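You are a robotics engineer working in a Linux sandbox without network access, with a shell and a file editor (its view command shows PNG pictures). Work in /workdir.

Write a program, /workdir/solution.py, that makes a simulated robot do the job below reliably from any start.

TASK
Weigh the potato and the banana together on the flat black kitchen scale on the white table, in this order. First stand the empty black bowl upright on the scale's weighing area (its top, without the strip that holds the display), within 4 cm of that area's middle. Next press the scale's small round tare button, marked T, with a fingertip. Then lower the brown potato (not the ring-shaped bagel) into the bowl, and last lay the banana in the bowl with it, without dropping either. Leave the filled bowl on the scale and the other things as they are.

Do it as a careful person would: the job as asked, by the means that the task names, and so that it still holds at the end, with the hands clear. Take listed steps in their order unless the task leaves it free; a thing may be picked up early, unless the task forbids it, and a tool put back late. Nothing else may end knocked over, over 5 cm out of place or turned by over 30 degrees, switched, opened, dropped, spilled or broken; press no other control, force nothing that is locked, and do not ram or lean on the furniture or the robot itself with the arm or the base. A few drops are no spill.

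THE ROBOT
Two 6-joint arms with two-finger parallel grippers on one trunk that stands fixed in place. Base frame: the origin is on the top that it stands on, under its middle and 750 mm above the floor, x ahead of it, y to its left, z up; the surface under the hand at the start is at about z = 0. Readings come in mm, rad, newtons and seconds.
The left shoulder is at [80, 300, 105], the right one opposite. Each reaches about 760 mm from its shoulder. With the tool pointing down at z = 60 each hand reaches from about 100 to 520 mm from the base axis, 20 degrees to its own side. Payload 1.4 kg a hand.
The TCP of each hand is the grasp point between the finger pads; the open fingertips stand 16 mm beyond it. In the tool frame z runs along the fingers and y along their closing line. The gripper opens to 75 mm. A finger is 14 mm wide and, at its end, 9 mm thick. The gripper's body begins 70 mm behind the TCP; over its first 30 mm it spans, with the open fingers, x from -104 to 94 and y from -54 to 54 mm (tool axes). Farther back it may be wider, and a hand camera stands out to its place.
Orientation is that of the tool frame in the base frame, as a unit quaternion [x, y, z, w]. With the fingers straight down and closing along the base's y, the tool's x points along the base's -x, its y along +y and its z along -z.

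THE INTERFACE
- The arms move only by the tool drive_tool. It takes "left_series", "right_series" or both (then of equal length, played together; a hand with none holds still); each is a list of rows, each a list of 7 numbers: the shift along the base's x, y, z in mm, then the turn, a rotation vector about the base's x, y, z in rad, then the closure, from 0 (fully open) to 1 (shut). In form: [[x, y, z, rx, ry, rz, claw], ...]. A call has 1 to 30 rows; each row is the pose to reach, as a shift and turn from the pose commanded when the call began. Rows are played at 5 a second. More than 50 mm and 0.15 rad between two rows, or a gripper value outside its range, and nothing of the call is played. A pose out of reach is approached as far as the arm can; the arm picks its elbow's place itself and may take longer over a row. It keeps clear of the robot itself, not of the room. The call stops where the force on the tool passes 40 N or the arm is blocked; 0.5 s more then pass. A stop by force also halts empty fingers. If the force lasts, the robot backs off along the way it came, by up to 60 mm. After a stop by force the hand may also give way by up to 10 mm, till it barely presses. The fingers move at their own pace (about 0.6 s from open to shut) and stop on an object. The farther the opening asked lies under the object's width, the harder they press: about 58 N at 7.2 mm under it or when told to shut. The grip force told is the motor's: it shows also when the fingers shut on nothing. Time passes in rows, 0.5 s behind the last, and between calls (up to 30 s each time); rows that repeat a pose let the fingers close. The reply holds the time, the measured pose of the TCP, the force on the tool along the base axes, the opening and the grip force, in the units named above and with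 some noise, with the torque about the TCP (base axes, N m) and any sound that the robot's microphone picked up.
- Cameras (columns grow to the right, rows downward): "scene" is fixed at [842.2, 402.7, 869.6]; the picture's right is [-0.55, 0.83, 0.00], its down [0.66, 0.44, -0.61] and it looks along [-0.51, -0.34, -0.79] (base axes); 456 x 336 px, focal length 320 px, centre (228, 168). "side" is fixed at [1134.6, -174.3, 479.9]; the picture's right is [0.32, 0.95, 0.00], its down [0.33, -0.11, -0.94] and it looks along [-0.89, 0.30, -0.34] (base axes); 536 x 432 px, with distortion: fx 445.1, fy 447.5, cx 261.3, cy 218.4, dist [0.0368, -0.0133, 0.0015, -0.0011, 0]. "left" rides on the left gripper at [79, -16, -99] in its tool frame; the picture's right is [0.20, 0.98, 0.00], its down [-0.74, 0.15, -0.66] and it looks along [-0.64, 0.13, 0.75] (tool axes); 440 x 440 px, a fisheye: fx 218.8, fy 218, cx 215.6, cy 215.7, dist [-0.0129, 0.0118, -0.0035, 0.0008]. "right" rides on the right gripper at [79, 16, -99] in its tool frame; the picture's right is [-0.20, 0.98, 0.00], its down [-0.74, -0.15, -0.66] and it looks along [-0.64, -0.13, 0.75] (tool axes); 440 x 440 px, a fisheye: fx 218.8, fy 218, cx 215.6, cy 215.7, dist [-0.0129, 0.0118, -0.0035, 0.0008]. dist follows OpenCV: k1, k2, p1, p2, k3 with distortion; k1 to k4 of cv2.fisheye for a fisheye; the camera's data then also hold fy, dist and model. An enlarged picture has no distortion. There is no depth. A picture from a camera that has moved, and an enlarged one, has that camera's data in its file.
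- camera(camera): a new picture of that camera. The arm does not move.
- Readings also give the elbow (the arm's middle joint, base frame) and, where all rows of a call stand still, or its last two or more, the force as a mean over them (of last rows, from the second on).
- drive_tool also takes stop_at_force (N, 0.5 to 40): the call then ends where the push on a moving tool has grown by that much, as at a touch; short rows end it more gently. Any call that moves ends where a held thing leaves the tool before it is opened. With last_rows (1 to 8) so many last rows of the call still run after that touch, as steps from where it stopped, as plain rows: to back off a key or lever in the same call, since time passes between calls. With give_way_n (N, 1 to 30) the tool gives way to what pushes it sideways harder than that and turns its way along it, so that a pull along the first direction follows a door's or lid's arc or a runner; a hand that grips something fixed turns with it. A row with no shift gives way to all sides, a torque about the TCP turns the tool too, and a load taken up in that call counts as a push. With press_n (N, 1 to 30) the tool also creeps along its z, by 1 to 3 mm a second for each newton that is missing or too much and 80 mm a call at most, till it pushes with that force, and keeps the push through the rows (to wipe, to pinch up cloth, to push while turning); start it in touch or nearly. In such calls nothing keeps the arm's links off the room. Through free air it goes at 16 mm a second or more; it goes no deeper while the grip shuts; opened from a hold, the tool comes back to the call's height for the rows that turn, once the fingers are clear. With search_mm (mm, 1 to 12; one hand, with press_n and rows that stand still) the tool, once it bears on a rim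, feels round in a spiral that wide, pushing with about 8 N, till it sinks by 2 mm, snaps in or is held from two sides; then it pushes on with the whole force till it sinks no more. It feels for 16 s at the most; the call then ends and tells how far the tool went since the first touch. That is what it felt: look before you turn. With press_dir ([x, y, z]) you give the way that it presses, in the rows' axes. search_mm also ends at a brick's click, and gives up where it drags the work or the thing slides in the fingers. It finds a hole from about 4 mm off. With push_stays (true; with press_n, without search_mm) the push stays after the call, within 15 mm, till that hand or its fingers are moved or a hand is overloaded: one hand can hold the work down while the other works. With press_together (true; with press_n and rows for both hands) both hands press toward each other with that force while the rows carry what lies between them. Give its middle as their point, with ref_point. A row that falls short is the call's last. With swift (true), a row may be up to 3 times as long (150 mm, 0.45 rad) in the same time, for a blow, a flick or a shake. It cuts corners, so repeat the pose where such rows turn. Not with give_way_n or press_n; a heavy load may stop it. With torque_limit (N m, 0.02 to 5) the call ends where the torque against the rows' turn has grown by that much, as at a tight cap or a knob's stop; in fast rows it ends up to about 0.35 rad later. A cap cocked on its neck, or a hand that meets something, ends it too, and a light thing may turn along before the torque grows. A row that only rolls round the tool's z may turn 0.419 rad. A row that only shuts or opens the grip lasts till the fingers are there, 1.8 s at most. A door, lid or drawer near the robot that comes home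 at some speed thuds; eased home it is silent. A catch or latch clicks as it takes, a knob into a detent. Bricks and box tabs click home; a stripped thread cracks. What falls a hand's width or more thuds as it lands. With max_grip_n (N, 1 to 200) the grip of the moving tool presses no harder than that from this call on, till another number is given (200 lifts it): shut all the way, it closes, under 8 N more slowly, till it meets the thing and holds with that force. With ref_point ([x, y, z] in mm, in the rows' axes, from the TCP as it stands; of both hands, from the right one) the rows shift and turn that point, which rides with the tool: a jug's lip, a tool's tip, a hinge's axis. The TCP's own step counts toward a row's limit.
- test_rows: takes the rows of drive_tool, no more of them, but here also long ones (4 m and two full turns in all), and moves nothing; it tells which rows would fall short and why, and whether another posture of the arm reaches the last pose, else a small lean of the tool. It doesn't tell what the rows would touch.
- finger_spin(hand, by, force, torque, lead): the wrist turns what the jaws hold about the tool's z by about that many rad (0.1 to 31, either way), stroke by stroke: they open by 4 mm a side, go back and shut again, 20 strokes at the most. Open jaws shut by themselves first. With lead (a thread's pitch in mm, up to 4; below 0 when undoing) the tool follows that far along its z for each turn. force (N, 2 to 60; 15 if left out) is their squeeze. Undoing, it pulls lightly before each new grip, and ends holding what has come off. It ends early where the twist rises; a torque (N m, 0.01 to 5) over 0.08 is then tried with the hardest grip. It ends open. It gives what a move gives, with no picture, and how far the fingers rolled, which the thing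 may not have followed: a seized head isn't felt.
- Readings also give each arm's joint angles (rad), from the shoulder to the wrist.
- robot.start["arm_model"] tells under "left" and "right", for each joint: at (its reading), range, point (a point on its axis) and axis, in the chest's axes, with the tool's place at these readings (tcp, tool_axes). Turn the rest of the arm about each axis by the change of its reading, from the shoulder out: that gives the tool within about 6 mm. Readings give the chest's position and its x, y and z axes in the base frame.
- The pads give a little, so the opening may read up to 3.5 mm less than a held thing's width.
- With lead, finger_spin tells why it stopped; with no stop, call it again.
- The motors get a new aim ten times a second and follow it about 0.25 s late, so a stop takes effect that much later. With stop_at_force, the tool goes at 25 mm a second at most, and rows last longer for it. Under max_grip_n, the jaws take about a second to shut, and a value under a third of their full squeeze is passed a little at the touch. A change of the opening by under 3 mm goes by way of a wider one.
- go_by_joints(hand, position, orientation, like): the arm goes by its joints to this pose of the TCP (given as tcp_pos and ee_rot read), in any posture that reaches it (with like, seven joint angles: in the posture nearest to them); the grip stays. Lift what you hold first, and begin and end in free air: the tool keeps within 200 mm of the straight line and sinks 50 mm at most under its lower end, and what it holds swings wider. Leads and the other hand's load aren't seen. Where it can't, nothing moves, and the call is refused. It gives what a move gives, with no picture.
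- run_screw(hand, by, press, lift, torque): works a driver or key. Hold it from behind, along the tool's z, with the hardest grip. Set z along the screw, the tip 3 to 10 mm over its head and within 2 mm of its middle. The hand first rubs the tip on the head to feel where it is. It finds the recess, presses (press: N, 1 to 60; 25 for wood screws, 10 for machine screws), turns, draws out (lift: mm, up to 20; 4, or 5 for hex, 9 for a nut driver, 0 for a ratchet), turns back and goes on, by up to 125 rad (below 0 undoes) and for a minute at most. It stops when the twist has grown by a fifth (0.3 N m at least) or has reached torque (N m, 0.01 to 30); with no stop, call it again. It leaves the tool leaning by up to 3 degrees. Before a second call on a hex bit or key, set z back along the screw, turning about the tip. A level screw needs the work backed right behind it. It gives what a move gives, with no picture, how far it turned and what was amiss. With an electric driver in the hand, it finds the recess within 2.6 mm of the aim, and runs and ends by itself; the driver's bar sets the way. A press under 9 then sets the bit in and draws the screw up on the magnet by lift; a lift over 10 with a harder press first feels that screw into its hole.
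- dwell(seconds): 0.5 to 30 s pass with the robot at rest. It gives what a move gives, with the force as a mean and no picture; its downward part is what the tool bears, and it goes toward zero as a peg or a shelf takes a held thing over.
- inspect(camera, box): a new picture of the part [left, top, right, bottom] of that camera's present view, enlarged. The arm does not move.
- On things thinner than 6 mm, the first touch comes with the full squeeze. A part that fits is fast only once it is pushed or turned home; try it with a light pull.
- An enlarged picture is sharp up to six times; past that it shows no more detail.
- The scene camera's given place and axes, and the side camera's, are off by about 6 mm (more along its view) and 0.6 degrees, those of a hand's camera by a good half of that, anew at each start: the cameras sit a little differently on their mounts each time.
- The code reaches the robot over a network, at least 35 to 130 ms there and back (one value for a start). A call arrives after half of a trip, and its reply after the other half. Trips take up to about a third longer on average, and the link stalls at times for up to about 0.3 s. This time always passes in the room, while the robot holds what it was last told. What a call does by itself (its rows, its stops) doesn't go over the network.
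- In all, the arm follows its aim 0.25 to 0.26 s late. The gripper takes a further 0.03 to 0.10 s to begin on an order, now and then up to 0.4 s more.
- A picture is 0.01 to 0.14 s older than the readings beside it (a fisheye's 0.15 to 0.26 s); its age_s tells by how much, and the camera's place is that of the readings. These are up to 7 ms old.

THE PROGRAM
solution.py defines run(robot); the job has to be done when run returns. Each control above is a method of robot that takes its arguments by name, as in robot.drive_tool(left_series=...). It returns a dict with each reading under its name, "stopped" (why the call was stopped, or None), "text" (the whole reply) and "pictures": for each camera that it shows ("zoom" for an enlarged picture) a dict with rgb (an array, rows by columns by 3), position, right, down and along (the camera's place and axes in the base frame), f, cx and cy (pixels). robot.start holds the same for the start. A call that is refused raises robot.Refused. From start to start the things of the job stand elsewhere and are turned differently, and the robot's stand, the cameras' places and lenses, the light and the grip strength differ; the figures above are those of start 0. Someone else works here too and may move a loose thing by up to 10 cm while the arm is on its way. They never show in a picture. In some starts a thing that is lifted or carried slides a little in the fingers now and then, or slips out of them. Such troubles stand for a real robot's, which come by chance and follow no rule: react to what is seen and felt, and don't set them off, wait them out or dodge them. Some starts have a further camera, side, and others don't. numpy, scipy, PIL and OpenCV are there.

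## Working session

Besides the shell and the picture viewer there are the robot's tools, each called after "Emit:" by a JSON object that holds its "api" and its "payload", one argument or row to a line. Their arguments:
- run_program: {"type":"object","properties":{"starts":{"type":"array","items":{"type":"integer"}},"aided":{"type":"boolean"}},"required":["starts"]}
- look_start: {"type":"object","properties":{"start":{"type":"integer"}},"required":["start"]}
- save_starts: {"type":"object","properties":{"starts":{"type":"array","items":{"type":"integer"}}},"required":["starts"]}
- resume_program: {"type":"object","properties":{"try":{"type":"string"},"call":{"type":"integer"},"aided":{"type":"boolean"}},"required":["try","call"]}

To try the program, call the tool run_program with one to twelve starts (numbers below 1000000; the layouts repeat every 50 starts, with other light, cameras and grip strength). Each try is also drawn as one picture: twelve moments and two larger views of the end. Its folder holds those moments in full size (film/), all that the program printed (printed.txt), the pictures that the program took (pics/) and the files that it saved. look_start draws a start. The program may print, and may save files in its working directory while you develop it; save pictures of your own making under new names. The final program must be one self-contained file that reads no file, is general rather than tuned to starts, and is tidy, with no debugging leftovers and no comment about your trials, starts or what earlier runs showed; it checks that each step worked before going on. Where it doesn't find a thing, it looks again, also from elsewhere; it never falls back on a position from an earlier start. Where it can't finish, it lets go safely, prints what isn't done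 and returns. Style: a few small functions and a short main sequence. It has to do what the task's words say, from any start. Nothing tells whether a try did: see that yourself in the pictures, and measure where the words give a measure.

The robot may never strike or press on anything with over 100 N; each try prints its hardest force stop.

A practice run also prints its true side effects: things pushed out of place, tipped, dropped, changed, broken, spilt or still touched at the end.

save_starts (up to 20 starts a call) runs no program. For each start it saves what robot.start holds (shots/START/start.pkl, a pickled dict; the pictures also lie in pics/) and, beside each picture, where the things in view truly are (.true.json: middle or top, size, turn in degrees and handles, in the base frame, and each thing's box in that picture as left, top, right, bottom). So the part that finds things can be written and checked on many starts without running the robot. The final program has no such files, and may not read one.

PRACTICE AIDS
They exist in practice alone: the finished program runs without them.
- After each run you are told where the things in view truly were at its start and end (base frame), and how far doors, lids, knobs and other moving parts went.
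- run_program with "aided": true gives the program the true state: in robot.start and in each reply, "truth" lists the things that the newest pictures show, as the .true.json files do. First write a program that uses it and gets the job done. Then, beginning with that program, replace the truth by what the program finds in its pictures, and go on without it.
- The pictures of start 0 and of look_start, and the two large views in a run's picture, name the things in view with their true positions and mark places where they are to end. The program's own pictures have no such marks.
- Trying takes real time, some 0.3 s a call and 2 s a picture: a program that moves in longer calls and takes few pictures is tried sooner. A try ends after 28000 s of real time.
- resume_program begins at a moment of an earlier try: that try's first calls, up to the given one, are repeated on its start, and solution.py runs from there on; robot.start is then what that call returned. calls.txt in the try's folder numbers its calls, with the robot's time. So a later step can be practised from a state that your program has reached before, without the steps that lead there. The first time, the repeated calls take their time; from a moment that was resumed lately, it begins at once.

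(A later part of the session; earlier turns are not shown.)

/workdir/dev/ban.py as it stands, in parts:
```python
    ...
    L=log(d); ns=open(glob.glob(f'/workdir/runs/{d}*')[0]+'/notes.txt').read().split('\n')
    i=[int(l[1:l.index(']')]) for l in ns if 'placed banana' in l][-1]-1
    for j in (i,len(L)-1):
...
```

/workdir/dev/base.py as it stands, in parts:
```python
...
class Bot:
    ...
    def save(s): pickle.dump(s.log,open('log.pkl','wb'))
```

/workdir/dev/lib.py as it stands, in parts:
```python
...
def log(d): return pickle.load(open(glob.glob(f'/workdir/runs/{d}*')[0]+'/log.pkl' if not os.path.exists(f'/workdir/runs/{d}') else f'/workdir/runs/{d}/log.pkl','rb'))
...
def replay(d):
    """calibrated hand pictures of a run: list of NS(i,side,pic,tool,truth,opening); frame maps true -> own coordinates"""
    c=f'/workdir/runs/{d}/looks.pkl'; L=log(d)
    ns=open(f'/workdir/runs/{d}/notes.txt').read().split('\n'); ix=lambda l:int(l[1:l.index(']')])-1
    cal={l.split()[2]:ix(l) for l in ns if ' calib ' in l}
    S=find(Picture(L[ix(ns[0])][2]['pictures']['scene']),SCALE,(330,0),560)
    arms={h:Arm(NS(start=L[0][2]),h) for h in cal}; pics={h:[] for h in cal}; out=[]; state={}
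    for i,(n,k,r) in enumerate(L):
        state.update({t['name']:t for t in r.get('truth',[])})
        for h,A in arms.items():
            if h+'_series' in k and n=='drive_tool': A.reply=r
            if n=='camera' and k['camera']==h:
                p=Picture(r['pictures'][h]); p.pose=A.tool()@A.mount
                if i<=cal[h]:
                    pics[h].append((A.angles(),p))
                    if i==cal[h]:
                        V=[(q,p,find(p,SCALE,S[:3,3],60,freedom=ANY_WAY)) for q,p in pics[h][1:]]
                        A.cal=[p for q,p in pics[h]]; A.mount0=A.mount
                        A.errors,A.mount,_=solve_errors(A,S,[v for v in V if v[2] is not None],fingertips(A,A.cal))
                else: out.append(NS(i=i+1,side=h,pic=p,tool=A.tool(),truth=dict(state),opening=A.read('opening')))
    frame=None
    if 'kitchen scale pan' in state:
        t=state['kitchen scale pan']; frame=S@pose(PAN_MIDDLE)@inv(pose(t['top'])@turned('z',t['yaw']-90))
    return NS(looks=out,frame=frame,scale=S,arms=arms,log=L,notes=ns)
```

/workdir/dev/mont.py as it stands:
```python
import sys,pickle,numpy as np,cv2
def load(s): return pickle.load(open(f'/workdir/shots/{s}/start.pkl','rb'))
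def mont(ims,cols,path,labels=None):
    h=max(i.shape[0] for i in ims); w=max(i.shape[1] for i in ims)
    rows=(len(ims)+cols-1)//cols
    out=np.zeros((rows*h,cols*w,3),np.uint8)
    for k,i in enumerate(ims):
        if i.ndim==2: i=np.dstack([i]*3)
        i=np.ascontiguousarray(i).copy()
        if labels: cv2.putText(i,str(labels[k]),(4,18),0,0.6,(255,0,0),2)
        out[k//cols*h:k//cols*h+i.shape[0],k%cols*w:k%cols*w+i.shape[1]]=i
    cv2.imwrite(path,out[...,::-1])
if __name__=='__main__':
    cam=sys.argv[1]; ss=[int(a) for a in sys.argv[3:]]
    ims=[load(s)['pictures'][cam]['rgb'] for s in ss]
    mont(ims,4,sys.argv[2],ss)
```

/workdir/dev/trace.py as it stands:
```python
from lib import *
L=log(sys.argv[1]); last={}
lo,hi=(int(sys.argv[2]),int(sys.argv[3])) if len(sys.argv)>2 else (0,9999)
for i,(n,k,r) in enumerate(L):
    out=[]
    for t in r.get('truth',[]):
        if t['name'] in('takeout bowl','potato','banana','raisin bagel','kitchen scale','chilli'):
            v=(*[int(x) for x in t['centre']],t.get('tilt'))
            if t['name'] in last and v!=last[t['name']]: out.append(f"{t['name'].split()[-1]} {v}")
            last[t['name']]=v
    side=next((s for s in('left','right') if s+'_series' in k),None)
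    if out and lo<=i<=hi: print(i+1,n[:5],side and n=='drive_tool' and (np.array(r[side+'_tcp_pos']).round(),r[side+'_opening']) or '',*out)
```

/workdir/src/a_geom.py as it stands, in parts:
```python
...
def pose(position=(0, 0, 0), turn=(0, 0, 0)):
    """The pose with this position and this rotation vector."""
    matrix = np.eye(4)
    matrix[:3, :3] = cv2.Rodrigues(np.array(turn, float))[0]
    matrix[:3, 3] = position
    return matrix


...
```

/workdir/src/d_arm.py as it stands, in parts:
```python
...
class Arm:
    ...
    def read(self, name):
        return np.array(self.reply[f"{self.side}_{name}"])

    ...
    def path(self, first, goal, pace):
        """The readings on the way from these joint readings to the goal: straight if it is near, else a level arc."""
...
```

View /workdir/runs/019_start26/film.png

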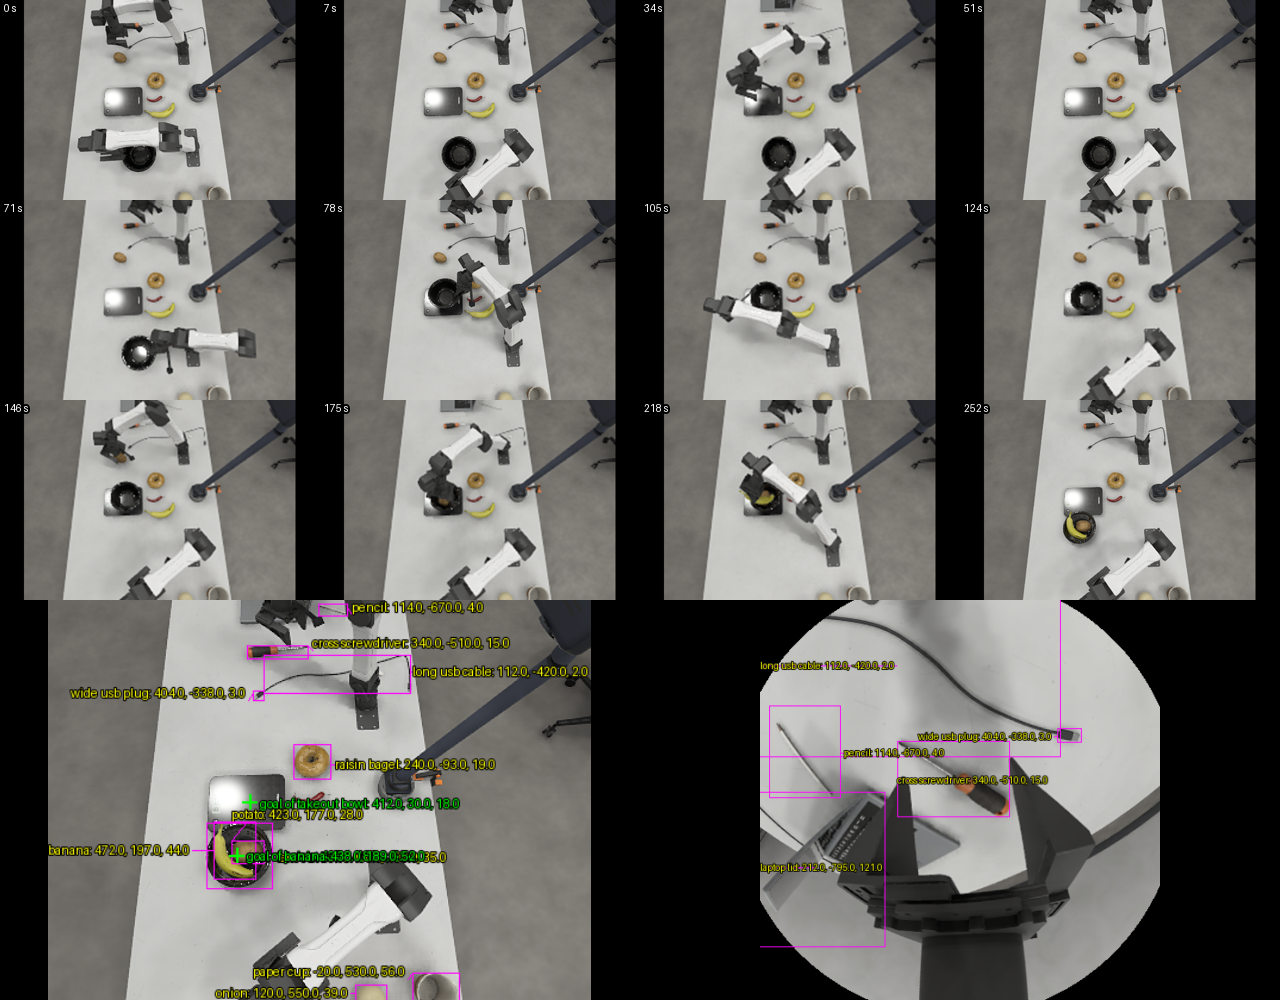

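```bash
cd /workdir/dev; python3 trace.py 019_start26 118 140; python3 - <<'E'
from lib import *
L=log('019_start26')
for i in range(118,132):
    n,k,r=L[i]
    if n=='drive_tool':
        R=Rotation.from_quat(r['left_ee_rot']).as_matrix()
        T={t['name']:t for t in r['truth']}
        print(i+1,r['clock'],len(k['left_series']),np.round(k['left_series'][-1],2),np.array(r['left_tcp_pos']),R[:,2]*57,r['left_opening'],r['left_contact_force'],r['left_grip_force'], T.get('takeout bowl',{}).get('centre'),T.get('takeout bowl',{}).get('tilt'),T.get('banana',{}).get('centre'))
    else: print(i+1,n,k if n!='test_rows' else '')
E
```

```text
119 drive (array([442.,  67., 168.]), 27.5) banana (422, 65, 151, None)
120 drive (array([440.,  68., 115.]), 27.2) banana (420, 67, 97, None)
121 drive (array([442.,  67., 119.]), 26.8) banana (422, 65, 101, None)
122 drive (array([441.,  67., 117.]), 26.8) banana (422, 65, 99, None)
123 drive (array([442.,  68.,  96.]), 26.8) bowl (411, 26, 54, 2) potato (418, 23, 48, 2) banana (423, 66, 78, None)
124 drive (array([442.,  67.,  95.]), 26.8) bowl (411, 26, 54, 1) potato (418, 23, 47, 1) banana (422, 65, 78, None)
125 drive (array([442.,  67.,  95.]), 33.5) bowl (413, 30, 53, 0) potato (428, 19, 46, 10) banana (421, 66, 68, None)
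126 drive (array([425.,  56., 113.]), 33.5) bowl (409, 29, 53, 0) potato (425, 19, 46, 10) banana (410, 59, 78, None)
127 drive (array([424.,  56., 130.]), 33.3) bowl (410, 29, 53, 0) potato (427, 17, 46, 10) banana (421, 63, 64, None)
128 drive (array([424.,  57., 150.]), 33.3) banana (420, 64, 64, None)
129 drive (array([424.,  57., 151.]), 74.9) bowl (438, 189, 35, 0) potato (424, 175, 30, 4) banana (472, 197, 44, None)
130 drive (array([416.,  30., 154.]), 74.9) potato (423, 177, 28, 0)
119 217.9 3 [ 1.1  4.3  1.   0.1  0.  -0.   1. ] [442.2  66.9 168.5] [ 33.1  17.6 -42.9] 27.5 [-0.4, 0.0, -1.7] 21.1 [410.0, 25.0, 53.0] 0 [422.0, 65.0, 151.0]
120 219.7 6 [ -1.2   0.2 -50.9   0.   -0.    0.    1. ] [440.  68. 115.] [ 32.9  18.1 -42.9] 27.2 [3.4, -4.4, 0.3] 23.2 [410.0, 25.0, 53.0] 0 [420.0, 67.0, 97.0]
121 220.7 2 [ 1.4 -1.4  2.5 -0.  -0.   0.   1. ] [441.8  67.2 119. ] [ 33.1  17.9 -42.8] 26.8 [2.0, -1.4, -2.1] 23.0 [410.0, 25.0, 53.0] 0 [422.0, 65.0, 101.0]
122 221.7 2 [-0.5 -0.4 -1.7 -0.   0.   0.   1. ] [441.4  67.1 117.4] [ 33.1  17.9 -42.8] 26.8 [1.7, -2.1, -1.2] 22.6 [410.0, 25.0, 53.0] 0 [422.0, 65.0, 99.0]
123 223.5 6 [ -0.   -0.1 -23.9  -0.   -0.    0.    1. ] [442.2  67.8  95.9] [ 33.8  17.9 -42.3] 26.8 [2.7, -3.7, 2.6] 22.1 [411.0, 26.0, 54.0] 2 [423.0, 66.0, 78.0]
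124 224.5 2 [-1.  -0.8 -2.5 -0.   0.   0.   1. ] [441.9  67.4  95.3] [ 33.6  18.  -42.4] 26.8 [-1.7, 2.3, -0.1] 23.0 [411.0, 26.0, 54.0] 1 [422.0, 65.0, 78.0]
125 226.6 4 [0.  0.  0.  0.  0.  0.  0.6] [441.8  66.9  94.8] [ 33.4  18.  -42.6] 33.5 [-2.7, 2.8, -1.7] 0.5 [413.0, 30.0, 53.0] 0 [421.0, 66.0, 68.0]
126 228.2 5 [-17.4  -9.7  22.4  -0.    0.   -0.    0.6] [424.6  56.3 112.8] [ 32.9  17.9 -43. ] 33.5 [0.1, -0.4, -2.5] 0.7 [409.0, 29.0, 53.0] 0 [410.0, 59.0, 78.0]
127 229.2 2 [ 0.  -0.  15.4 -0.  -0.  -0.   0.6] [423.5  56.1 129.5] [ 32.9  17.9 -43. ] 33.3 [-0.1, 0.1, -1.4] 0.0 [410.0, 29.0, 53.0] 0 [421.0, 63.0, 64.0]
128 230.2 2 [ 1.7  0.8 19.1 -0.  -0.   0.   0.6] [424.5  57.  150.5] [ 33.1  17.7 -42.9] 33.3 [-2.5, 3.7, -2.7] 0.2 [410.0, 29.0, 53.0] 0 [420.0, 64.0, 64.0]
129 232.4 4 [0. 0. 0. 0. 0. 0. 0.] [424.3  56.7 150.7] [ 33.1  17.7 -42.9] 74.9 [0.1, -0.6, -0.8] 0.1 [438.0, 189.0, 35.0] 0 [472.0, 197.0, 44.0]
130 234.7 8 [-10.3 -28.9   2.7  -0.3   0.4  -0.4   0. ] [416.2  29.8 153.5] [ 13.8  -9.2 -54.6] 74.9 [-4.3, 3.6, -2.7] 0.1 [438.0, 189.0, 35.0] 0 [472.0, 197.0, 44.0]
131 camera {'camera': 'left'}
132 238.5 10 [-1.3 -1.8 -0.3 -0.1  0.2  0.8  0. ] [414.   27.6 152.2] [ 10.   -7.6 -55.6] 74.9 [1.9, -2.4, 2.4] 0.0 [438.0, 189.0, 35.0] 0 [472.0, 197.0, 44.0]
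```

```bash
cd /workdir; sed -n 120,132p runs/019_start26/calls.txt; python3 - <<'E'
import pickle
L=pickle.load(open('/workdir/runs/019_start26/log.pkl','rb'))
for i in (127,128,129):
    print(L[i][2]['text'][:900].split('truth')[0])
    print([t for t in L[i][2]['truth'] if t['name'] in ('takeout bowl','potato','banana')])
E
cat > solution.py <<'E'
import numpy as np
from PIL import Image
def show(tag, r):
    print(tag, r["clock"], r["left_tcp_pos"], r["left_opening"], [(t["name"], t["centre"], t.get("yaw"), t.get("tilt")) for t in r.get("truth", []) if t["name"] in ("takeout bowl", "potato", "banana")], [l for l in r["text"].split("\n") if "heard" in l])
def run(robot):
    show("start", robot.start)
    for i in range(3):
        show("dwell", robot.dwell(seconds=1.0))
    Image.fromarray(robot.camera(camera="side")["pictures"]["side"]["rgb"]).save("before.png")
    for c in (0.45, 0.3, 0.15, 0.0):
        show("open", robot.drive_tool(left_series=[[0, 0, 0, 0, 0, 0, c]] * 2))
    show("dwell", robot.dwell(seconds=1.0))
    Image.fromarray(robot.camera(camera="side")["pictures"]["side"]["rgb"]).save("after.png")
E
```

```text
120 220.7 s drive_tool
121 221.7 s drive_tool
122 223.5 s drive_tool
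123 224.5 s drive_tool
124 226.6 s drive_tool
125 228.2 s drive_tool
126 229.2 s drive_tool
127 230.2 s drive_tool
128 232.4 s drive_tool
129 234.7 s drive_tool
130 234.8 s camera
131 238.5 s drive_tool
132 238.6 s camera
clock: 230.2
left_tcp_pos: [424.5, 57.0, 150.5]
left_ee_rot: [0.143, 0.925, 0.211, 0.281]
left_contact_force: [-2.5, 3.7, -2.7]
left_moment: [-0.02, 0.03, -0.02]
left_opening: 33.3
left_grip_force: 0.2
left_joint angles: [0.799, 0.6, 0.0, 1.031, 1.272, 2.255, 0.407]
left_elbow: [176.8, 180.2, 323.8]
right_tcp_pos: [270.3, -443.7, 150.8]
right_ee_rot: [0.297, 0.955, -0.009, 0.005]
right_contact_force: [-0.1, 0.7, -0.1]
right_moment: [-0.03, -0.02, -0.01]
right_opening: 75.0
right_grip_force: 0.1
right_joint angles: [-0.592, 0.093, 0.0, 1.625, 1.412, 1.587, 0.01]
right_elbow: [98.5, -327.0, 367.9]
left joints allow a turn about the tool's z of: [2.443, -1.571]
chest position: [-0.1, -0.0, 104.8]
chest axes: [[1.0, 0.0, 0.0], [0.0, 1.0, 0.0], [0.0, 0.0, 1.0]]
[{'name': 'takeout bowl', 'centre': [410.0, 29.0, 53.0], 'size': [171.0, 171.0, 70.0], 'yaw': 60.0, 'tilt': 0, 'foot_top_z': [18.0, 88.0]}, {'name': 'potato', 'centre': [427.0, 17.0, 46.0], 'size': [85.0, 61.0, 48.0], 'yaw': 84.0, 'tilt': 10, 'foot_top_z': [17.0, 75.0]}, {'name': 'banana', 'centre': [420.0, 64.0, 64.0], 'corners': [[354.0, 22.0, 37.0], [489.0, 27.0, 120.0], [467.0, 75.0, 88.0], [367.0, 63.0, 37.0]], 'top_z': 125.0}]
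clock: 232.4
left_tcp_pos: [424.3, 56.7, 150.7]
left_ee_rot: [0.143, 0.925, 0.211, 0.281]
left_contact_force: [0.1, -0.6, -0.8]
left_mean force: [-0.05, -0.26, 0.36]
left_moment: [-0.04, -0.03, -0.01]
left_opening: 74.9
left_grip_force: 0.1
left_joint angles: [0.799, 0.6, 0.0, 1.031, 1.272, 2.255, 0.407]
left_elbow: [176.8, 180.2, 323.8]
right_tcp_pos: [270.3, -443.7, 150.8]
right_ee_rot: [0.297, 0.955, -0.009, 0.005]
right_contact_force: [0.8, -1.2, -0.4]
right_mean force: [0.17, -0.38, -0.19]
right_moment: [0.02, -0.03, 0.01]
right_opening: 75.0
right_grip_force: 0.1
right_joint angles: [-0.592, 0.093, 0.0, 1.625, 1.412, 1.587, 0.01]
right_elbow: [98.5, -327.0, 367.9]
left joints allow a turn about the tool's z of: [2.618, -1.571]
chest position: [-0.1, -0.0, 104.8]
chest axes: [[1.0, 0.0, 0.0], [0.0, 1.0, 0.0], [0.0, 0.0, 1.0]]
[{'name': 'takeout bowl', 'centre': [438.0, 189.0, 35.0], 'size': [171.0, 171.0, 70.0], 'yaw': -5.0, 'tilt': 0, 'foot_top_z': [0.0, 70.0]}, {'name': 'potato', 'centre': [424.0, 175.0, 30.0], 'size': [85.0, 61.0, 48.0], 'yaw': -7.0, 'tilt': 4, 'foot_top_z': [2.0, 57.0]}, {'name': 'banana', 'centre': [472.0, 197.0, 44.0], 'corners': [[475.0, 122.0, 104.0], [503.0, 155.0, 74.0], [445.0, 243.0, 18.0], [403.0, 235.0, 22.0]], 'top_z': 109.0}]
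clock: 234.7
left_tcp_pos: [416.2, 29.8, 153.5]
left_ee_rot: [0.303, 0.942, -0.04, 0.141]
left_contact_force: [-4.3, 3.6, -2.7]
left_moment: [0.04, -0.01, 0.05]
left_opening: 74.9
left_grip_force: 0.1
left_joint angles: [0.654, 0.658, 0.0, 0.82, 1.372, 1.59, 0.03]
left_elbow: [203.6, 191.4, 312.7]
right_tcp_pos: [270.4, -443.9, 150.7]
right_ee_rot: [0.297, 0.955, -0.009, 0.005]
right_contact_force: [-1.0, 0.9, -1.0]
right_moment: [-0.02, -0.03, -0.01]
right_opening: 75.0
right_grip_force: 0.1
right_joint angles: [-0.592, 0.093, 0.0, 1.623, 1.41, 1.587, 0.01]
right_elbow: [98.5, -327.0, 367.9]
left joints allow a turn about the tool's z of: [2.094, -2.094]
chest position: [-0.1, -0.0, 104.8]
chest axes: [[1.0, 0.0, 0.0], [0.0, 1.0, 0.0], [0.0, 0.0, 1.0]]
[{'name': 'takeout bowl', 'centre': [438.0, 189.0, 35.0], 'size': [171.0, 171.0, 70.0], 'yaw': -5.0, 'tilt': 0, 'foot_top_z': [0.0, 70.0]}, {'name': 'potato', 'centre': [423.0, 177.0, 28.0], 'size': [85.0, 61.0, 48.0], 'yaw': -7.0, 'tilt': 0, 'foot_top_z': [4.0, 52.0]}, {'name': 'banana', 'centre': [472.0, 197.0, 44.0], 'corners': [[475.0, 123.0, 104.0], [504.0, 162.0, 67.0], [445.0, 243.0, 18.0], [403.0, 235.0, 21.0]], 'top_z': 109.0}]
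```

Emit:
{"api": "resume_program", "payload": {
  "try": "019_start26",
  "call": 127,
  "aided": true
}}

```text
start 26: the program ran to its end; ended at 243 s after 10 calls; force stops 0; side effects: none; picture: runs/020_start26/film.png
truly, at the start (base frame, mm): takeout bowl middle [337.0, 327.0, 35.0], turned 60.0 degrees; kitchen scale pan top [412.0, 30.0, 18.0], turned 90.0 degrees; kitchen scale tare button middle [516.0, 85.0, 19.0], slid to -0.0 (shut 0.0, open 2.0); potato middle [457.0, -255.0, 24.0], turned -33.0 degrees; banana middle [205.0, 108.0, 16.0]; wide usb plug middle [404.0, -338.0, 3.0], turned 40.0 degrees; cross screwdriver middle [340.0, -510.0, 15.0], turned -172.0 degrees; raisin bagel middle [240.0, -93.0, 19.0]; kitchen scale middle [430.0, 30.0, 9.0], turned 90.0 degrees; chilli middle [241.0, 22.0, 9.0], turned 180.0 degrees; long usb cable middle [112.0, -420.0, 2.0]; carrot middle [360.0, 650.0, 16.0], turned -105.0 degrees; apple middle [230.0, 590.0, 33.0], turned -150.0 degrees; laptop power button middle [280.0, -629.0, 9.0], slid to -0.0 (shut 0.0, open 2.0); onion middle [120.0, 550.0, 39.0], turned -170.0 degrees
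truly, at the end (base frame, mm): takeout bowl middle [414.0, 29.0, 53.0], turned 56.0 degrees; kitchen scale pan top [412.0, 30.0, 18.0], turned 90.0 degrees; kitchen scale tare button middle [516.0, 85.0, 19.0], slid to -0.0 (shut 0.0, open 2.0); potato middle [428.0, 15.0, 46.0], turned 77.0 degrees; banana middle [422.0, 63.0, 62.0]; kitchen scale middle [430.0, 30.0, 9.0], turned 90.0 degrees; cross screwdriver middle [340.0, -510.0, 15.0], turned -172.0 degrees; long usb cable middle [112.0, -420.0, 2.0]; wide usb plug middle [404.0, -338.0, 3.0], turned 40.0 degrees; chilli middle [241.0, 22.0, 9.0], turned 180.0 degrees; raisin bagel middle [240.0, -93.0, 19.0]; tape wad middle [5.0, -408.0, 4.0], turned 150.0 degrees; pencil middle [114.0, -670.0, 4.0], turned 156.0 degrees; laptop lid middle [212.0, -795.0, 121.0], turned to 108.1 degrees (shut 0.0, open 125.0); laptop middle [357.0, -795.0, 8.0], turned 90.0 degrees
truly, parts that move: kitchen scale tare button slides from 0 (shut) to 2 (open) mm: -0 at the start, -0 to 2 on the way, -0 at the end; laptop power button slides from 0 (shut) to 2 (open) mm: -0 at the start, -0 to -0 on the way, -0 at the end; laptop lid turns from 0 (shut) to 125 (open) degrees: 108.1 at the start, 108.1 to 108.1 on the way, 108.1 at the end
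start 230.7 [425.4, 58.7, 149.8] 33.6 [('takeout bowl', [414.0, 29.0, 53.0], 56.0, 0), ('potato', [423.0, 17.0, 46.0], 78.0, 0), ('banana', [420.0, 64.0, 64.0], None, None)] []
dwell 232.2 [425.4, 58.7, 149.8] 33.6 [('takeout bowl', [414.0, 29.0, 53.0], 56.0, 0), ('potato', [428.0, 15.0, 46.0], 77.0, 10), ('banana', [422.0, 63.0, 62.0], None, None)] []
dwell 233.8 [425.4, 58.7, 149.8] 33.6 [('takeout bowl', [414.0, 29.0, 53.0], 56.0, 0), ('potato', [428.0, 15.0, 46.0], 77.0, 10), ('banana', [422.0, 63.0, 62.0], None, None)] []
dwell 235.4 [425.5, 58.7, 149.8] 33.6 [('takeout bowl', [414.0, 29.0, 53.0], 56.0, 0), ('potato', [428.0, 15.0, 46.0], 77.0, 10), ('banana', [422.0, 63.0, 62.0], None, None)] []
open 236.8 [425.3, 58.6, 149.9] 41.6 [('takeout bowl', [414.0, 29.0, 53.0], 56.0, 0), ('potato', [428.0, 15.0, 46.0], 77.0, 10), ('banana', [422.0, 63.0, 62.0], None, None)] []
open 238.4 [425.2, 58.4, 150.1] 52.4 [('takeout bowl', [414.0, 29.0, 53.0], 56.0, 0), ('potato', [428.0, 15.0, 46.0], 77.0, 10), ('banana', [422.0, 63.0, 62.0], None, None)] []
open 239.8 [425.1, 58.3, 150.2] 63.1 [('takeout bowl', [414.0, 29.0, 53.0], 56.0, 0), ('potato', [428.0, 15.0, 46.0], 77.0, 10), ('banana', [422.0, 63.0, 62.0], None, None)] []
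open 241.0 [425.1, 58.3, 150.2] 74.9 [('takeout bowl', [414.0, 29.0, 53.0], 56.0, 0), ('potato', [428.0, 15.0, 46.0], 77.0, 10), ('banana', [422.0, 63.0, 62.0], None, None)] []
dwell 242.6 [425.1, 58.3, 150.2] 74.9 [('takeout bowl', [414.0, 29.0, 53.0], 56.0, 0), ('potato', [428.0, 15.0, 46.0], 77.0, 10), ('banana', [422.0, 63.0, 62.0], None, None)] []
```

```bash
cd /workdir; cat > solution.py <<'E'
def show(tag, r):
    print(tag, r["clock"], r["left_tcp_pos"], r["left_opening"], [(t["name"], t["centre"], t.get("yaw"), t.get("tilt")) for t in r.get("truth", []) if t["name"] in ("takeout bowl", "potato", "banana")])
def run(robot):
    show("start", robot.start)
    show("dwell", robot.dwell(seconds=3.0))
E
cd dev; cat > x17.py <<'E'
import pickle,glob,os,numpy as np
from numpy.linalg import norm
np.set_printoptions(suppress=True,linewidth=200,precision=0)
for d in sorted(glob.glob('/workdir/runs/0*')):
    if not os.path.exists(d+'/log.pkl'): continue
    L=pickle.load(open(d+'/log.pkl','rb')); last={}
    for i,(n,k,r) in enumerate(L):
        if 'left_opening' in r: R=r
        for t in r.get('truth',[]):
            if t['name'] in('takeout bowl','potato','banana','kitchen scale'):
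                c=np.array(t['centre'])
                if t['name'] in last:
                    j,t0,R0=last[t['name']]; c0=np.array(t0['centre'])
                    held=any(X[s+'_grip_force']>5 and X[s+'_opening']>3 for s in('left','right') for X in(R,R0))
                    if norm(c-c0)>28 and not held and c0[2]<70: print(os.path.basename(d),j,i,n,t['name'],c0,c,'%.0f'%norm((c-c0)[:2]),t0.get('yaw'),t.get('yaw'),'clock',R0['clock'],R['clock'],'hands',*[ '%.0f'%norm(np.array(X[s+'_tcp_pos'])-c0) for s in('left','right') for X in (R0,R)])
                last[t['name']]=(i,t,R)
E
python3 x17.py
```

```text
Traceback (most recent call last):
  File "/workdir/dev/x17.py", line 7, in <module>
    for i,(n,k,r) in enumerate(L):
          ^^^^^^^
ValueError: not enough values to unpack (expected 3, got 2)
```

Emit:
{"api": "resume_program", "payload": {
  "try": "019_start26",
  "call": 129,
  "aided": true
}}

```text
start 26: the program ran to its end; ended at 238 s after 1 calls; force stops 0; side effects: none; picture: runs/021_start26/film.png
truly, at the start (base frame, mm): takeout bowl middle [337.0, 327.0, 35.0], turned 60.0 degrees; kitchen scale pan top [412.0, 30.0, 18.0], turned 90.0 degrees; kitchen scale tare button middle [516.0, 85.0, 19.0], slid to -0.0 (shut 0.0, open 2.0); potato middle [457.0, -255.0, 24.0], turned -33.0 degrees; banana middle [205.0, 108.0, 16.0]; wide usb plug middle [404.0, -338.0, 3.0], turned 40.0 degrees; cross screwdriver middle [340.0, -510.0, 15.0], turned -172.0 degrees; raisin bagel middle [240.0, -93.0, 19.0]; kitchen scale middle [430.0, 30.0, 9.0], turned 90.0 degrees; chilli middle [241.0, 22.0, 9.0], turned 180.0 degrees; long usb cable middle [112.0, -420.0, 2.0]; carrot middle [360.0, 650.0, 16.0], turned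 -105.0 degrees; apple middle [230.0, 590.0, 33.0], turned -150.0 degrees; laptop power button middle [280.0, -629.0, 9.0], slid to -0.0 (shut 0.0, open 2.0); onion middle [120.0, 550.0, 39.0], turned -170.0 degrees
truly, at the end (base frame, mm): takeout bowl middle [414.0, 29.0, 53.0], turned 56.0 degrees; kitchen scale pan top [412.0, 30.0, 18.0], turned 90.0 degrees; kitchen scale tare button middle [516.0, 85.0, 19.0], slid to -0.0 (shut 0.0, open 2.0); potato middle [428.0, 15.0, 46.0], turned 77.0 degrees; banana middle [422.0, 63.0, 62.0]; kitchen scale middle [430.0, 30.0, 9.0], turned 90.0 degrees; cross screwdriver middle [340.0, -510.0, 15.0], turned -172.0 degrees; long usb cable middle [112.0, -420.0, 2.0]; wide usb plug middle [404.0, -338.0, 3.0], turned 40.0 degrees; raisin bagel middle [240.0, -93.0, 19.0]; tape wad middle [5.0, -408.0, 4.0], turned 150.0 degrees; pencil middle [114.0, -670.0, 4.0], turned 156.0 degrees; laptop lid middle [212.0, -795.0, 121.0], turned to 108.1 degrees (shut 0.0, open 125.0); laptop middle [357.0, -795.0, 8.0], turned 90.0 degrees
truly, parts that move: kitchen scale tare button slides from 0 (shut) to 2 (open) mm: -0 at the start, -0 to -0 on the way, -0 at the end; laptop power button slides from 0 (shut) to 2 (open) mm: -0 at the start, -0 to -0 on the way, -0 at the end; laptop lid turns from 0 (shut) to 125 (open) degrees: 108.1 at the start, 108.1 to 108.1 on the way, 108.1 at the end
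start 234.9 [415.5, 30.8, 153.0] 75.2 [('takeout bowl', [414.0, 29.0, 53.0], 56.0, 0), ('potato', [428.0, 15.0, 46.0], 77.0, 10), ('banana', [422.0, 63.0, 62.0], None, None)]
dwell 238.5 [415.6, 30.8, 153.1] 75.2 [('takeout bowl', [414.0, 29.0, 53.0], 56.0, 0), ('potato', [428.0, 15.0, 46.0], 77.0, 10), ('banana', [422.0, 63.0, 62.0], None, None)]
```

```bash
cd /workdir/dev; sed -i 's/    for i,(n,k,r) in enumerate(L):/    if len(L[0])!=3: continue\n    for i,(n,k,r) in enumerate(L):/' x17.py; python3 x17.py | grep -v -E "^01[23]_" | cut -c1-170
```

```text
006_start4 0 1 drive_tool takeout bowl [497. 217.  35.] [503. 163.  35.] 54 -19.0 -19.0 clock 0.0 2.7 hands 160 219 533 533
009_start3 30 31 drive_tool takeout bowl [448. 273.  35.] [449. 217.  35.] 56 79.0 79.0 clock 59.7 60.9 hands 144 127 737 737
009_start9 30 31 drive_tool takeout bowl [ 391. -161.   35.] [ 350. -194.   35.] 53 64.0 64.0 clock 62.4 63.4 hands 631 631 148 130
010_start17 6 7 drive_tool takeout bowl [305. 351.  35.] [270. 302.  35.] 60 165.0 166.0 clock 6.7 14.6 hands 155 318 806 805
010_start18 30 31 drive_tool takeout bowl [247. 311.  35.] [329. 331.  35.] 84 100.0 100.0 clock 54.4 61.0 hands 180 154 768 768
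011_start15 33 34 drive_tool takeout bowl [381. 368.  35.] [408. 427.  35.] 65 -86.0 -83.0 clock 60.7 61.7 hands 143 127 827 827
011_start6 31 32 drive_tool takeout bowl [ 390. -253.   35.] [ 333. -226.   35.] 63 112.0 113.0 clock 58.5 59.5 hands 737 737 151 132
019_start1209 55 56 drive_tool takeout bowl [ 391. -161.   35.] [ 418. -216.   35.] 61 64.0 65.0 clock 109.5 110.6 hands 629 629 148 130
019_start26 127 128 drive_tool takeout bowl [410.  29.  53.] [438. 189.  35.] 162 60.0 -5.0 clock 230.2 232.4 hands 102 103 503 503
019_start26 127 128 drive_tool potato [427.  17.  46.] [424. 175.  30.] 158 84.0 -7.0 clock 230.2 232.4 hands 112 112 498 498
019_start26 127 128 drive_tool banana [420.  64.  64.] [472. 197.  44.] 143 None None clock 230.2 232.4 hands 87 87 536 536
```

```bash
cd /workdir/dev; cat > x18.py <<'E'
from lib import *
for d in sorted(glob.glob('/workdir/runs/'+sys.argv[1]+'_*')):
    if not os.path.exists(d+'/log.pkl'): continue
    L=pickle.load(open(d+'/log.pkl','rb')); ns=open(d+'/notes.txt').read().split('\n')
    ix=[int(l[1:l.index(']')])-1 for l in ns if 'placed banana' in l]
    if not ix: continue
    S={};H=[]
    for n,k,r in L: S.update({t['name']:t for t in r.get('truth',[])}); H.append(dict(S))
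    a=ix[-1]; side='left' if 'left_series' in L[a][1] else 'right'; r=L[a][2]
    T=pose(r[side+'_tcp_pos'],Rotation.from_quat(r[side+'_ee_rot']).as_rotvec())
    c=lambda i,n:np.array(H[min(i,len(H)-1)][n]['centre'])
    out=np.sign(T[:3,1]@(c(a,'banana')-c(a,'takeout bowl')))
    print('%-14s'%os.path.basename(d),side[0],'open %.0f'%r[side+'_opening'],'z',[int(c(a+j,'banana')[2]) for j in (0,1,2,3,4,999)],'in tool',*[(T[:3,:3].T@(c(a+j,'banana')-c(a,'banana'))*[1,out,1]).round().astype(int) for j in (1,2,999)],'bowl',*[int(norm(c(a+j,'takeout bowl')-c(a,'takeout bowl'))) for j in (1,2,999)],'pot r %.0f'%norm((c(a,'potato')-c(a,'takeout bowl'))[:2]))
E
python3 x18.py '01[14589]'
```

```text
011_start12    l open 28 z [73, 65, 63, 63, 63, 63] in tool [ 3 -1  8] [ 4 -2 10] [ 5 -2  9] bowl 3 3 3 pot r 10
011_start13    l open 27 z [76, 66, 65, 63, 62, 62] in tool [ 7 -2  8] [ 9 -3  7] [12 -5  7] bowl 1 1 1 pot r 13
011_start15    l open 28 z [75, 65, 65, 64, 64, 63] in tool [6 0 9] [ 8 -1  8] [13  6 12] bowl 4 4 14 pot r 9
011_start16    l open 26 z [72, 65, 63, 63, 62, 62] in tool [ 5 -2  5] [ 7 -4  5] [ 9 -4  5] bowl 2 2 2 pot r 9
011_start19    l open 28 z [76, 67, 66, 64, 63, 62] in tool [ 4 -2  9] [ 7 -2  8] [ 9  3 15] bowl 3 3 19 pot r 8
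011_start20    l open 28 z [75, 66, 64, 63, 62, 62] in tool [6 0 8] [ 9 -1  8] [11 -3  7] bowl 2 2 2 pot r 6
011_start5     l open 28 z [77, 65, 63, 62, 62, 61] in tool [ 9 -3  9] [11 -4  9] [15 -6  8] bowl 5 5 5 pot r 4
011_start6     r open 19 z [64, 61, 60, 60, 60, 60] in tool [1 3 4] [0 3 5] [1 3 5] bowl 2 1 1 pot r 15
011_start7     r open 27 z [73, 63, 74, 61, 60, 60] in tool [ 5 -1 10] [ 9  0 -9] [ 6 -6 10] bowl 1 15 12 pot r 9
011_start9     l open 31 z [77, 63, 62, 62, 62, 62] in tool [-8 -6 11] [-8 -7 11] [-8 -7 11] bowl 5 5 5 pot r 6
014_start100   l open 27 z [76, 64, 63, 63, 63, 63] in tool [ 9 -1  9] [10 -2  9] [10 -2  9] bowl 7 7 7 pot r 9
014_start102   l open 27 z [74, 63, 63, 62, 62, 62] in tool [ 7 -1 10] [ 6 -2  9] [ 7 -3 10] bowl 6 6 6 pot r 9
014_start104   l open 27 z [75, 62, 62, 62, 62, 62] in tool [ 8 -3 11] [10 -3  9] [10 -3  9] bowl 5 5 5 pot r 9
014_start156   r open 28 z [65, 60, 60, 60, 60, 60] in tool [-1 -1  5] [-1 -1  5] [-1 -1  5] bowl 2 1 1 pot r 13
014_start259   l open 31 z [77, 63, 62, 62, 62, 62] in tool [-7 -2 13] [-6 -4 13] [-6 -4 13] bowl 3 3 3 pot r 6
014_start310   l open 26 z [74, 64, 63, 63, 62, 62] in tool [ 7 -1  8] [ 9  6 11] [ 8  4 12] bowl 5 13 13 pot r 10
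014_start364   l open 28 z [76, 66, 64, 63, 63, 63] in tool [ 7 -3  7] [ 9 -4  8] [ 9 -5  8] bowl 4 4 4 pot r 11
014_start417   l open 28 z [75, 64, 63, 63, 63, 63] in tool [ 4 -1 11] [ 5 -2 12] [ 4 -2 12] bowl 3 3 3 pot r 11
014_start472   l open 28 z [77, 66, 65, 64, 63, 61] in tool [ 8 -3  9] [10 -4  8] [15 -8  8] bowl 4 4 4 pot r 11
014_start526   l open 27 z [76, 66, 63, 63, 63, 63] in tool [ 9 -4  4] [11 -7  5] [11 -7  5] bowl 3 3 3 pot r 9
014_start578   l open 27 z [73, 66, 74, 64, 63, 62] in tool [ 4 -2  6] [ 7 -5 -9] [ 8 -5  6] bowl 1 7 6 pot r 9
015_start104   l open 27 z [72, 63, 62, 62, 62, 62] in tool [ 2  0 10] [ 4  0 11] [ 4  0 11] bowl 3 3 3 pot r 13
015_start208   l open 29 z [73, 62, 62, 62, 62, 62] in tool [ 0  2 12] [ 0  1 12] [ 0  1 12] bowl 3 3 3 pot r 9
015_start472   l open 27 z [74, 65, 63, 63, 62, 61] in tool [ 6 -2  7] [ 7 -3  8] [11 -5  7] bowl 4 4 4 pot r 10
015_start606   r open 31 z [75, 64, 64, 64, 64, 64] in tool [-5 -5  9] [-4 -5  9] [-3 -6  9] bowl 2 2 2 pot r 8
015_start659   l open 28 z [71, 62, 62, 62, 62, 62] in tool [ 1  0 10] [ 1  0 10] [ 1  0 10] bowl 2 2 2 pot r 8
015_start714   l open 28 z [76, 66, 65, 64, 64, 62] in tool [6 0 9] [ 7  0 10] [12  5 13] bowl 1 1 11 pot r 12
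018_start1003  l open 27 z [76, 65, 74, 62, 62, 62] in tool [ 7 -3  9] [11 -5 -8] [12 -5  8] bowl 2 8 7 pot r 11
018_start1067  l open 28 z [75, 64, 63, 63, 63, 63] in tool [ 9 -2  8] [10 -4  7] [10 -4  7] bowl 5 5 5 pot r 9
018_start1127  l open 27 z [77, 68, 66, 65, 64, 63] in tool [ 7 -4  6] [ 8 -6  6] [11 -9  6] bowl 1 1 1 pot r 15
018_start754   l open 27 z [73, 60, 60, 60, 60, 60] in tool [10 -2 10] [12 -2  9] [12 -2  9] bowl 1 1 1 pot r 19
018_start806   r open 28 z [67, 61, 60, 60, 60, 60] in tool [0 0 7] [ 0 -1  8] [ 0 -1  8] bowl 2 2 2 pot r 13
018_start864   l open 28 z [76, 64, 62, 62, 62, 62] in tool [ 9 -1  9] [10 -2 11] [10 -2 11] bowl 4 4 4 pot r 13
018_start922   l open 27 z [75, 67, 66, 65, 63, 62] in tool [ 9 -2  3] [12 -3  2] [14 -7  3] bowl 2 2 2 pot r 15
018_start959   l open 30 z [76, 66, 63, 62, 62, 62] in tool [ 0 -3 10] [-2 -5 12] [-3 -6 12] bowl 2 2 2 pot r 9
019_start1156  r open 28 z [70, 62, 62, 62, 62, 62] in tool [ 1 -1  9] [ 1 -1  9] [ 1 -1  9] bowl 1 1 1 pot r 7
019_start1209  l open 31 z [80, 62, 62, 62, 62, 62] in tool [-4 -3 18] [-4 -3 18] [-3 -5 18] bowl 1 1 1 pot r 8
019_start1253  l open 27 z [74, 66, 66, 64, 63, 61] in tool [ 4 -1  7] [ 5 -1  7] [10 -5  8] bowl 3 3 3 pot r 8
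019_start26    l open 27 z [78, 68, 78, 64, 64, 44] in tool [ 6 -4  7] [ 7 -7 -9] [ 27 105  96] bowl 4 3 166 pot r 8
```

```bash
cd /workdir/dev; cat > x19.py <<'E'
from lib import *
for d in sys.argv[1:]:
    d='/workdir/runs/'+d
    L=pickle.load(open(d+'/log.pkl','rb')); ns=open(d+'/notes.txt').read().split('\n')
    a=[int(l[1:l.index(']')])-1 for l in ns if 'placed banana' in l][-1]
    S={};H=[]
    for n,k,r in L: S.update({t['name']:t for t in r.get('truth',[])}); H.append(dict(S))
    print(os.path.basename(d)); side='left' if 'left_series' in L[a][1] else 'right'; prev=None
    for i in range(a-2,len(L)):
        b,p,n=(H[i][x] for x in('takeout bowl','potato','banana')); B=np.array(b['centre'])
        row=(tuple(B),b['yaw'],b['tilt'],'pot',tuple((np.array(p['centre'])-B).astype(int)),p['yaw'],p['tilt'],'ban',tuple((np.array(n['centre'])-B).astype(int)),n['top_z'])
        s=' '.join(str(np.array(x).astype(int)) if isinstance(x,tuple) else str(x) for x in row)
        if s!=prev and 'clock' in L[i][2]: print('  ',i-a,L[i][2]['clock'],s,'tcp z',L[i][2][side+'_tcp_pos'][2])
        prev=s
E
python3 x19.py 011_start15 011_start19 015_start714 014_start310 019_start26 014_start472 018_start922
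```

```text
011_start15
   -2 238.0 [419  27  53] -88.0 0 pot [ 8 -4 -7] -101.0 0 ban [10 34 44] 131.0 tcp z 110.4
   -1 239.0 [419  27  53] -88.0 0 pot [ 8 -4 -7] -101.0 0 ban [ 9 35 46] 133.0 tcp z 112.2
   0 240.8 [419  27  54] -88.0 1 pot [ 8 -3 -7] -101.0 1 ban [ 9 35 21] 110.0 tcp z 87.7
   1 243.3 [418  31  53] -89.0 0 pot [  9 -11  -7] -102.0 2 ban [10 36 12] 123.0 tcp z 87.3
   2 244.9 [418  31  53] -89.0 0 pot [  9 -12  -7] -102.0 2 ban [ 8 36 12] 126.0 tcp z 110.7
   3 245.8 [418  31  53] -89.0 0 pot [  9 -12  -7] -101.0 2 ban [ 7 36 11] 126.0 tcp z 125.4
   4 246.8 [418  32  53] -89.0 0 pot [  9 -13  -7] -101.0 2 ban [ 6 35 11] 127.0 tcp z 143.5
   5 249.2 [416  41  53] -92.0 0 pot [  9 -14  -7] -103.0 0 ban [ 9 35 10] 126.0 tcp z 143.8
   6 251.5 [416  41  53] -92.0 0 pot [  9 -14  -7] -104.0 0 ban [ 9 35 10] 126.0 tcp z 150.8
011_start19
   -2 218.1 [363  27  53] 150.0 0 pot [ 9 -1 -7] -110.0 0 ban [-4 37 43] 134.0 tcp z 116.4
   -1 219.9 [363  26  53] 151.0 0 pot [ 8  0 -7] -109.0 0 ban [-3 37 24] 115.0 tcp z 96.5
   0 220.8 [363  27  53] 151.0 0 pot [ 8 -1 -7] -110.0 0 ban [-3 37 23] 114.0 tcp z 95.0
   1 222.2 [361  30  53] 151.0 0 pot [10 -3 -7] -109.0 0 ban [ 1 37 14] 120.0 tcp z 95.0
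   2 223.8 [361  30  53] 151.0 0 pot [10 -3 -7] -108.0 0 ban [-2 37 13] 124.0 tcp z 117.0
   3 224.8 [361  30  53] 151.0 0 pot [10 -5 -7] -106.0 2 ban [-5 36 11] 126.0 tcp z 129.2
   4 225.7 [361  30  53] 151.0 0 pot [10 -6 -7] -105.0 1 ban [-7 35 10] 130.0 tcp z 148.3
   5 227.2 [361  30  53] 151.0 0 pot [11 -8 -7] -103.0 0 ban [-9 34  9] 136.0 tcp z 148.7
   6 230.1 [361  30  53] 151.0 0 pot [11 -8 -7] -103.0 0 ban [-10  34   9] 137.0 tcp z 154.0
   8 234.4 [373  44  53] 156.0 0 pot [ 14 -11  -7] -103.0 0 ban [-12  31   9] 139.0 tcp z 148.2
015_start714
   -2 235.8 [416  74  53] 75.0 0 pot [10 -7 -7] 79.0 0 ban [ 9 32 46] 136.0 tcp z 114.9
   -1 237.7 [416  74  53] 75.0 0 pot [10 -7 -7] 79.0 0 ban [ 9 33 24] 115.0 tcp z 92.8
   0 238.7 [416  74  53] 75.0 0 pot [10 -7 -7] 79.0 0 ban [ 9 32 23] 113.0 tcp z 91.0
   1 240.3 [416  75  53] 75.0 0 pot [14 -9 -7] 77.0 8 ban [10 36 13] 122.0 tcp z 91.4
   2 241.9 [416  75  53] 75.0 0 pot [ 15 -10  -7] 79.0 10 ban [ 9 36 12] 123.0 tcp z 110.6
   3 243.0 [416  75  53] 75.0 0 pot [ 15 -10  -7] 80.0 10 ban [ 8 36 11] 123.0 tcp z 127.6
   4 244.0 [416  75  53] 75.0 0 pot [ 15 -11  -7] 81.0 10 ban [ 8 35 11] 124.0 tcp z 148.4
   5 245.6 [415  85  53] 72.0 0 pot [ 15 -14  -7] 77.0 10 ban [ 9 34 10] 125.0 tcp z 148.4
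   6 247.9 [415  85  53] 72.0 0 pot [ 15 -14  -7] 77.0 10 ban [ 9 33  9] 125.0 tcp z 161.9
014_start310
   -2 234.6 [363 -33  53] 175.0 0 pot [ 4 -5 -7] 50.0 0 ban [12 36 43] 134.0 tcp z 118.9
   -1 236.7 [363 -33  53] 175.0 1 pot [ 4 -5 -6] 50.0 2 ban [13 37 23] 113.0 tcp z 96.8
   0 238.2 [364 -33  54] 175.0 2 pot [ 7 -7 -7] 50.0 11 ban [12 36 20] 112.0 tcp z 94.7
   1 239.7 [365 -28  53] 175.0 0 pot [  7 -11  -7] 50.0 10 ban [10 34 11] 126.0 tcp z 94.4
   2 241.4 [366 -20  53] 174.0 0 pot [  5 -12  -7] 48.0 4 ban [11 34 10] 126.0 tcp z 116.6
   3 242.5 [366 -20  53] 174.0 0 pot [  7 -14  -7] 48.0 10 ban [11 33 10] 125.0 tcp z 123.6
   4 243.5 [366 -20  53] 174.0 0 pot [  7 -14  -7] 48.0 10 ban [12 32  9] 124.0 tcp z 146.7
   5 245.4 [366 -20  53] 174.0 0 pot [  7 -14  -7] 48.0 10 ban [12 32  9] 123.0 tcp z 147.0
019_start26
   -2 221.7 [410  25  53] 57.0 0 pot [ 7 -3 -7] 76.0 0 ban [12 40 46] 134.0 tcp z 117.4
   -1 223.5 [411  26  54] 57.0 2 pot [ 7 -3 -6] 76.0 2 ban [12 40 24] 114.0 tcp z 95.9
   0 224.5 [411  26  54] 57.0 1 pot [ 7 -3 -7] 76.0 1 ban [11 39 24] 114.0 tcp z 95.3
   1 226.6 [413  30  53] 58.0 0 pot [ 15 -11  -7] 82.0 10 ban [ 8 36 15] 126.0 tcp z 94.8
   2 228.2 [409  29  53] 59.0 0 pot [ 16 -10  -7] 83.0 10 ban [ 1 30 25] 153.0 tcp z 112.8
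   3 229.2 [410  29  53] 60.0 0 pot [ 17 -12  -7] 83.0 10 ban [11 34 11] 124.0 tcp z 129.5
   4 230.2 [410  29  53] 60.0 0 pot [ 17 -12  -7] 84.0 10 ban [10 35 11] 125.0 tcp z 150.5
   5 232.4 [438 189  35] -5.0 0 pot [-14 -14  -5] -7.0 4 ban [34  8  9] 109.0 tcp z 150.7
   6 234.7 [438 189  35] -5.0 0 pot [-15 -12  -7] -7.0 0 ban [34  8  9] 109.0 tcp z 153.5
014_start472
   -2 241.4 [409  71  53] -126.0 0 pot [ 7 -4 -7] 77.0 0 ban [ 5 37 42] 129.0 tcp z 112.9
   -1 243.2 [410  72  54] -126.0 2 pot [10 -5 -5] 77.0 8 ban [ 4 37 24] 113.0 tcp z 94.8
   0 244.2 [411  72  55] -126.0 2 pot [10 -5 -8] 77.0 12 ban [ 4 37 22] 112.0 tcp z 93.2
   1 246.7 [412  76  53] -124.0 0 pot [10 -7 -7] 77.0 10 ban [ 0 37 13] 123.0 tcp z 94.7
   2 248.3 [412  76  53] -124.0 0 pot [10 -8 -7] 79.0 10 ban [-2 36 12] 123.0 tcp z 113.3
   3 249.3 [412  76  53] -124.0 0 pot [11 -9 -7] 80.0 10 ban [-4 36 11] 127.0 tcp z 126.0
   4 250.3 [412  76  53] -124.0 0 pot [ 12 -10  -7] 82.0 10 ban [-6 35 10] 131.0 tcp z 147.7
   5 252.1 [412  76  53] -124.0 0 pot [ 12 -11  -7] 82.0 10 ban [-7 35  9] 134.0 tcp z 148.0
   6 254.8 [412  76  53] -124.0 0 pot [ 12 -12  -7] 82.0 10 ban [-7 34  8] 135.0 tcp z 152.6
018_start922
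   -2 224.2 [411  72  53] -125.0 0 pot [15 -1 -7] 76.0 10 ban [ 7 36 44] 137.0 tcp z 116.2
   -1 225.1 [411  72  53] -125.0 0 pot [15 -1 -7] 76.0 10 ban [ 7 37 43] 136.0 tcp z 115.6
   0 226.9 [411  72  53] -125.0 0 pot [15 -1 -7] 76.0 10 ban [ 7 37 22] 114.0 tcp z 92.8
   1 228.5 [410  74  53] -125.0 0 pot [15 -3 -7] 78.0 10 ban [ 3 37 14] 122.0 tcp z 92.7
   2 230.1 [410  74  53] -125.0 0 pot [15 -4 -7] 81.0 8 ban [-1 37 13] 124.0 tcp z 112.5
   3 231.1 [410  74  53] -125.0 0 pot [14 -5 -7] 83.0 7 ban [-3 36 12] 126.0 tcp z 126.9
   4 232.0 [410  74  53] -125.0 0 pot [17 -7 -7] 81.0 9 ban [-3 35 10] 127.0 tcp z 147.6
   5 233.6 [410  74  53] -125.0 0 pot [17 -8 -7] 81.0 10 ban [-2 34  9] 125.0 tcp z 147.6
   6 236.0 [410  74  53] -125.0 0 pot [17 -8 -7] 81.0 10 ban [-2 34  9] 124.0 tcp z 152.3
```

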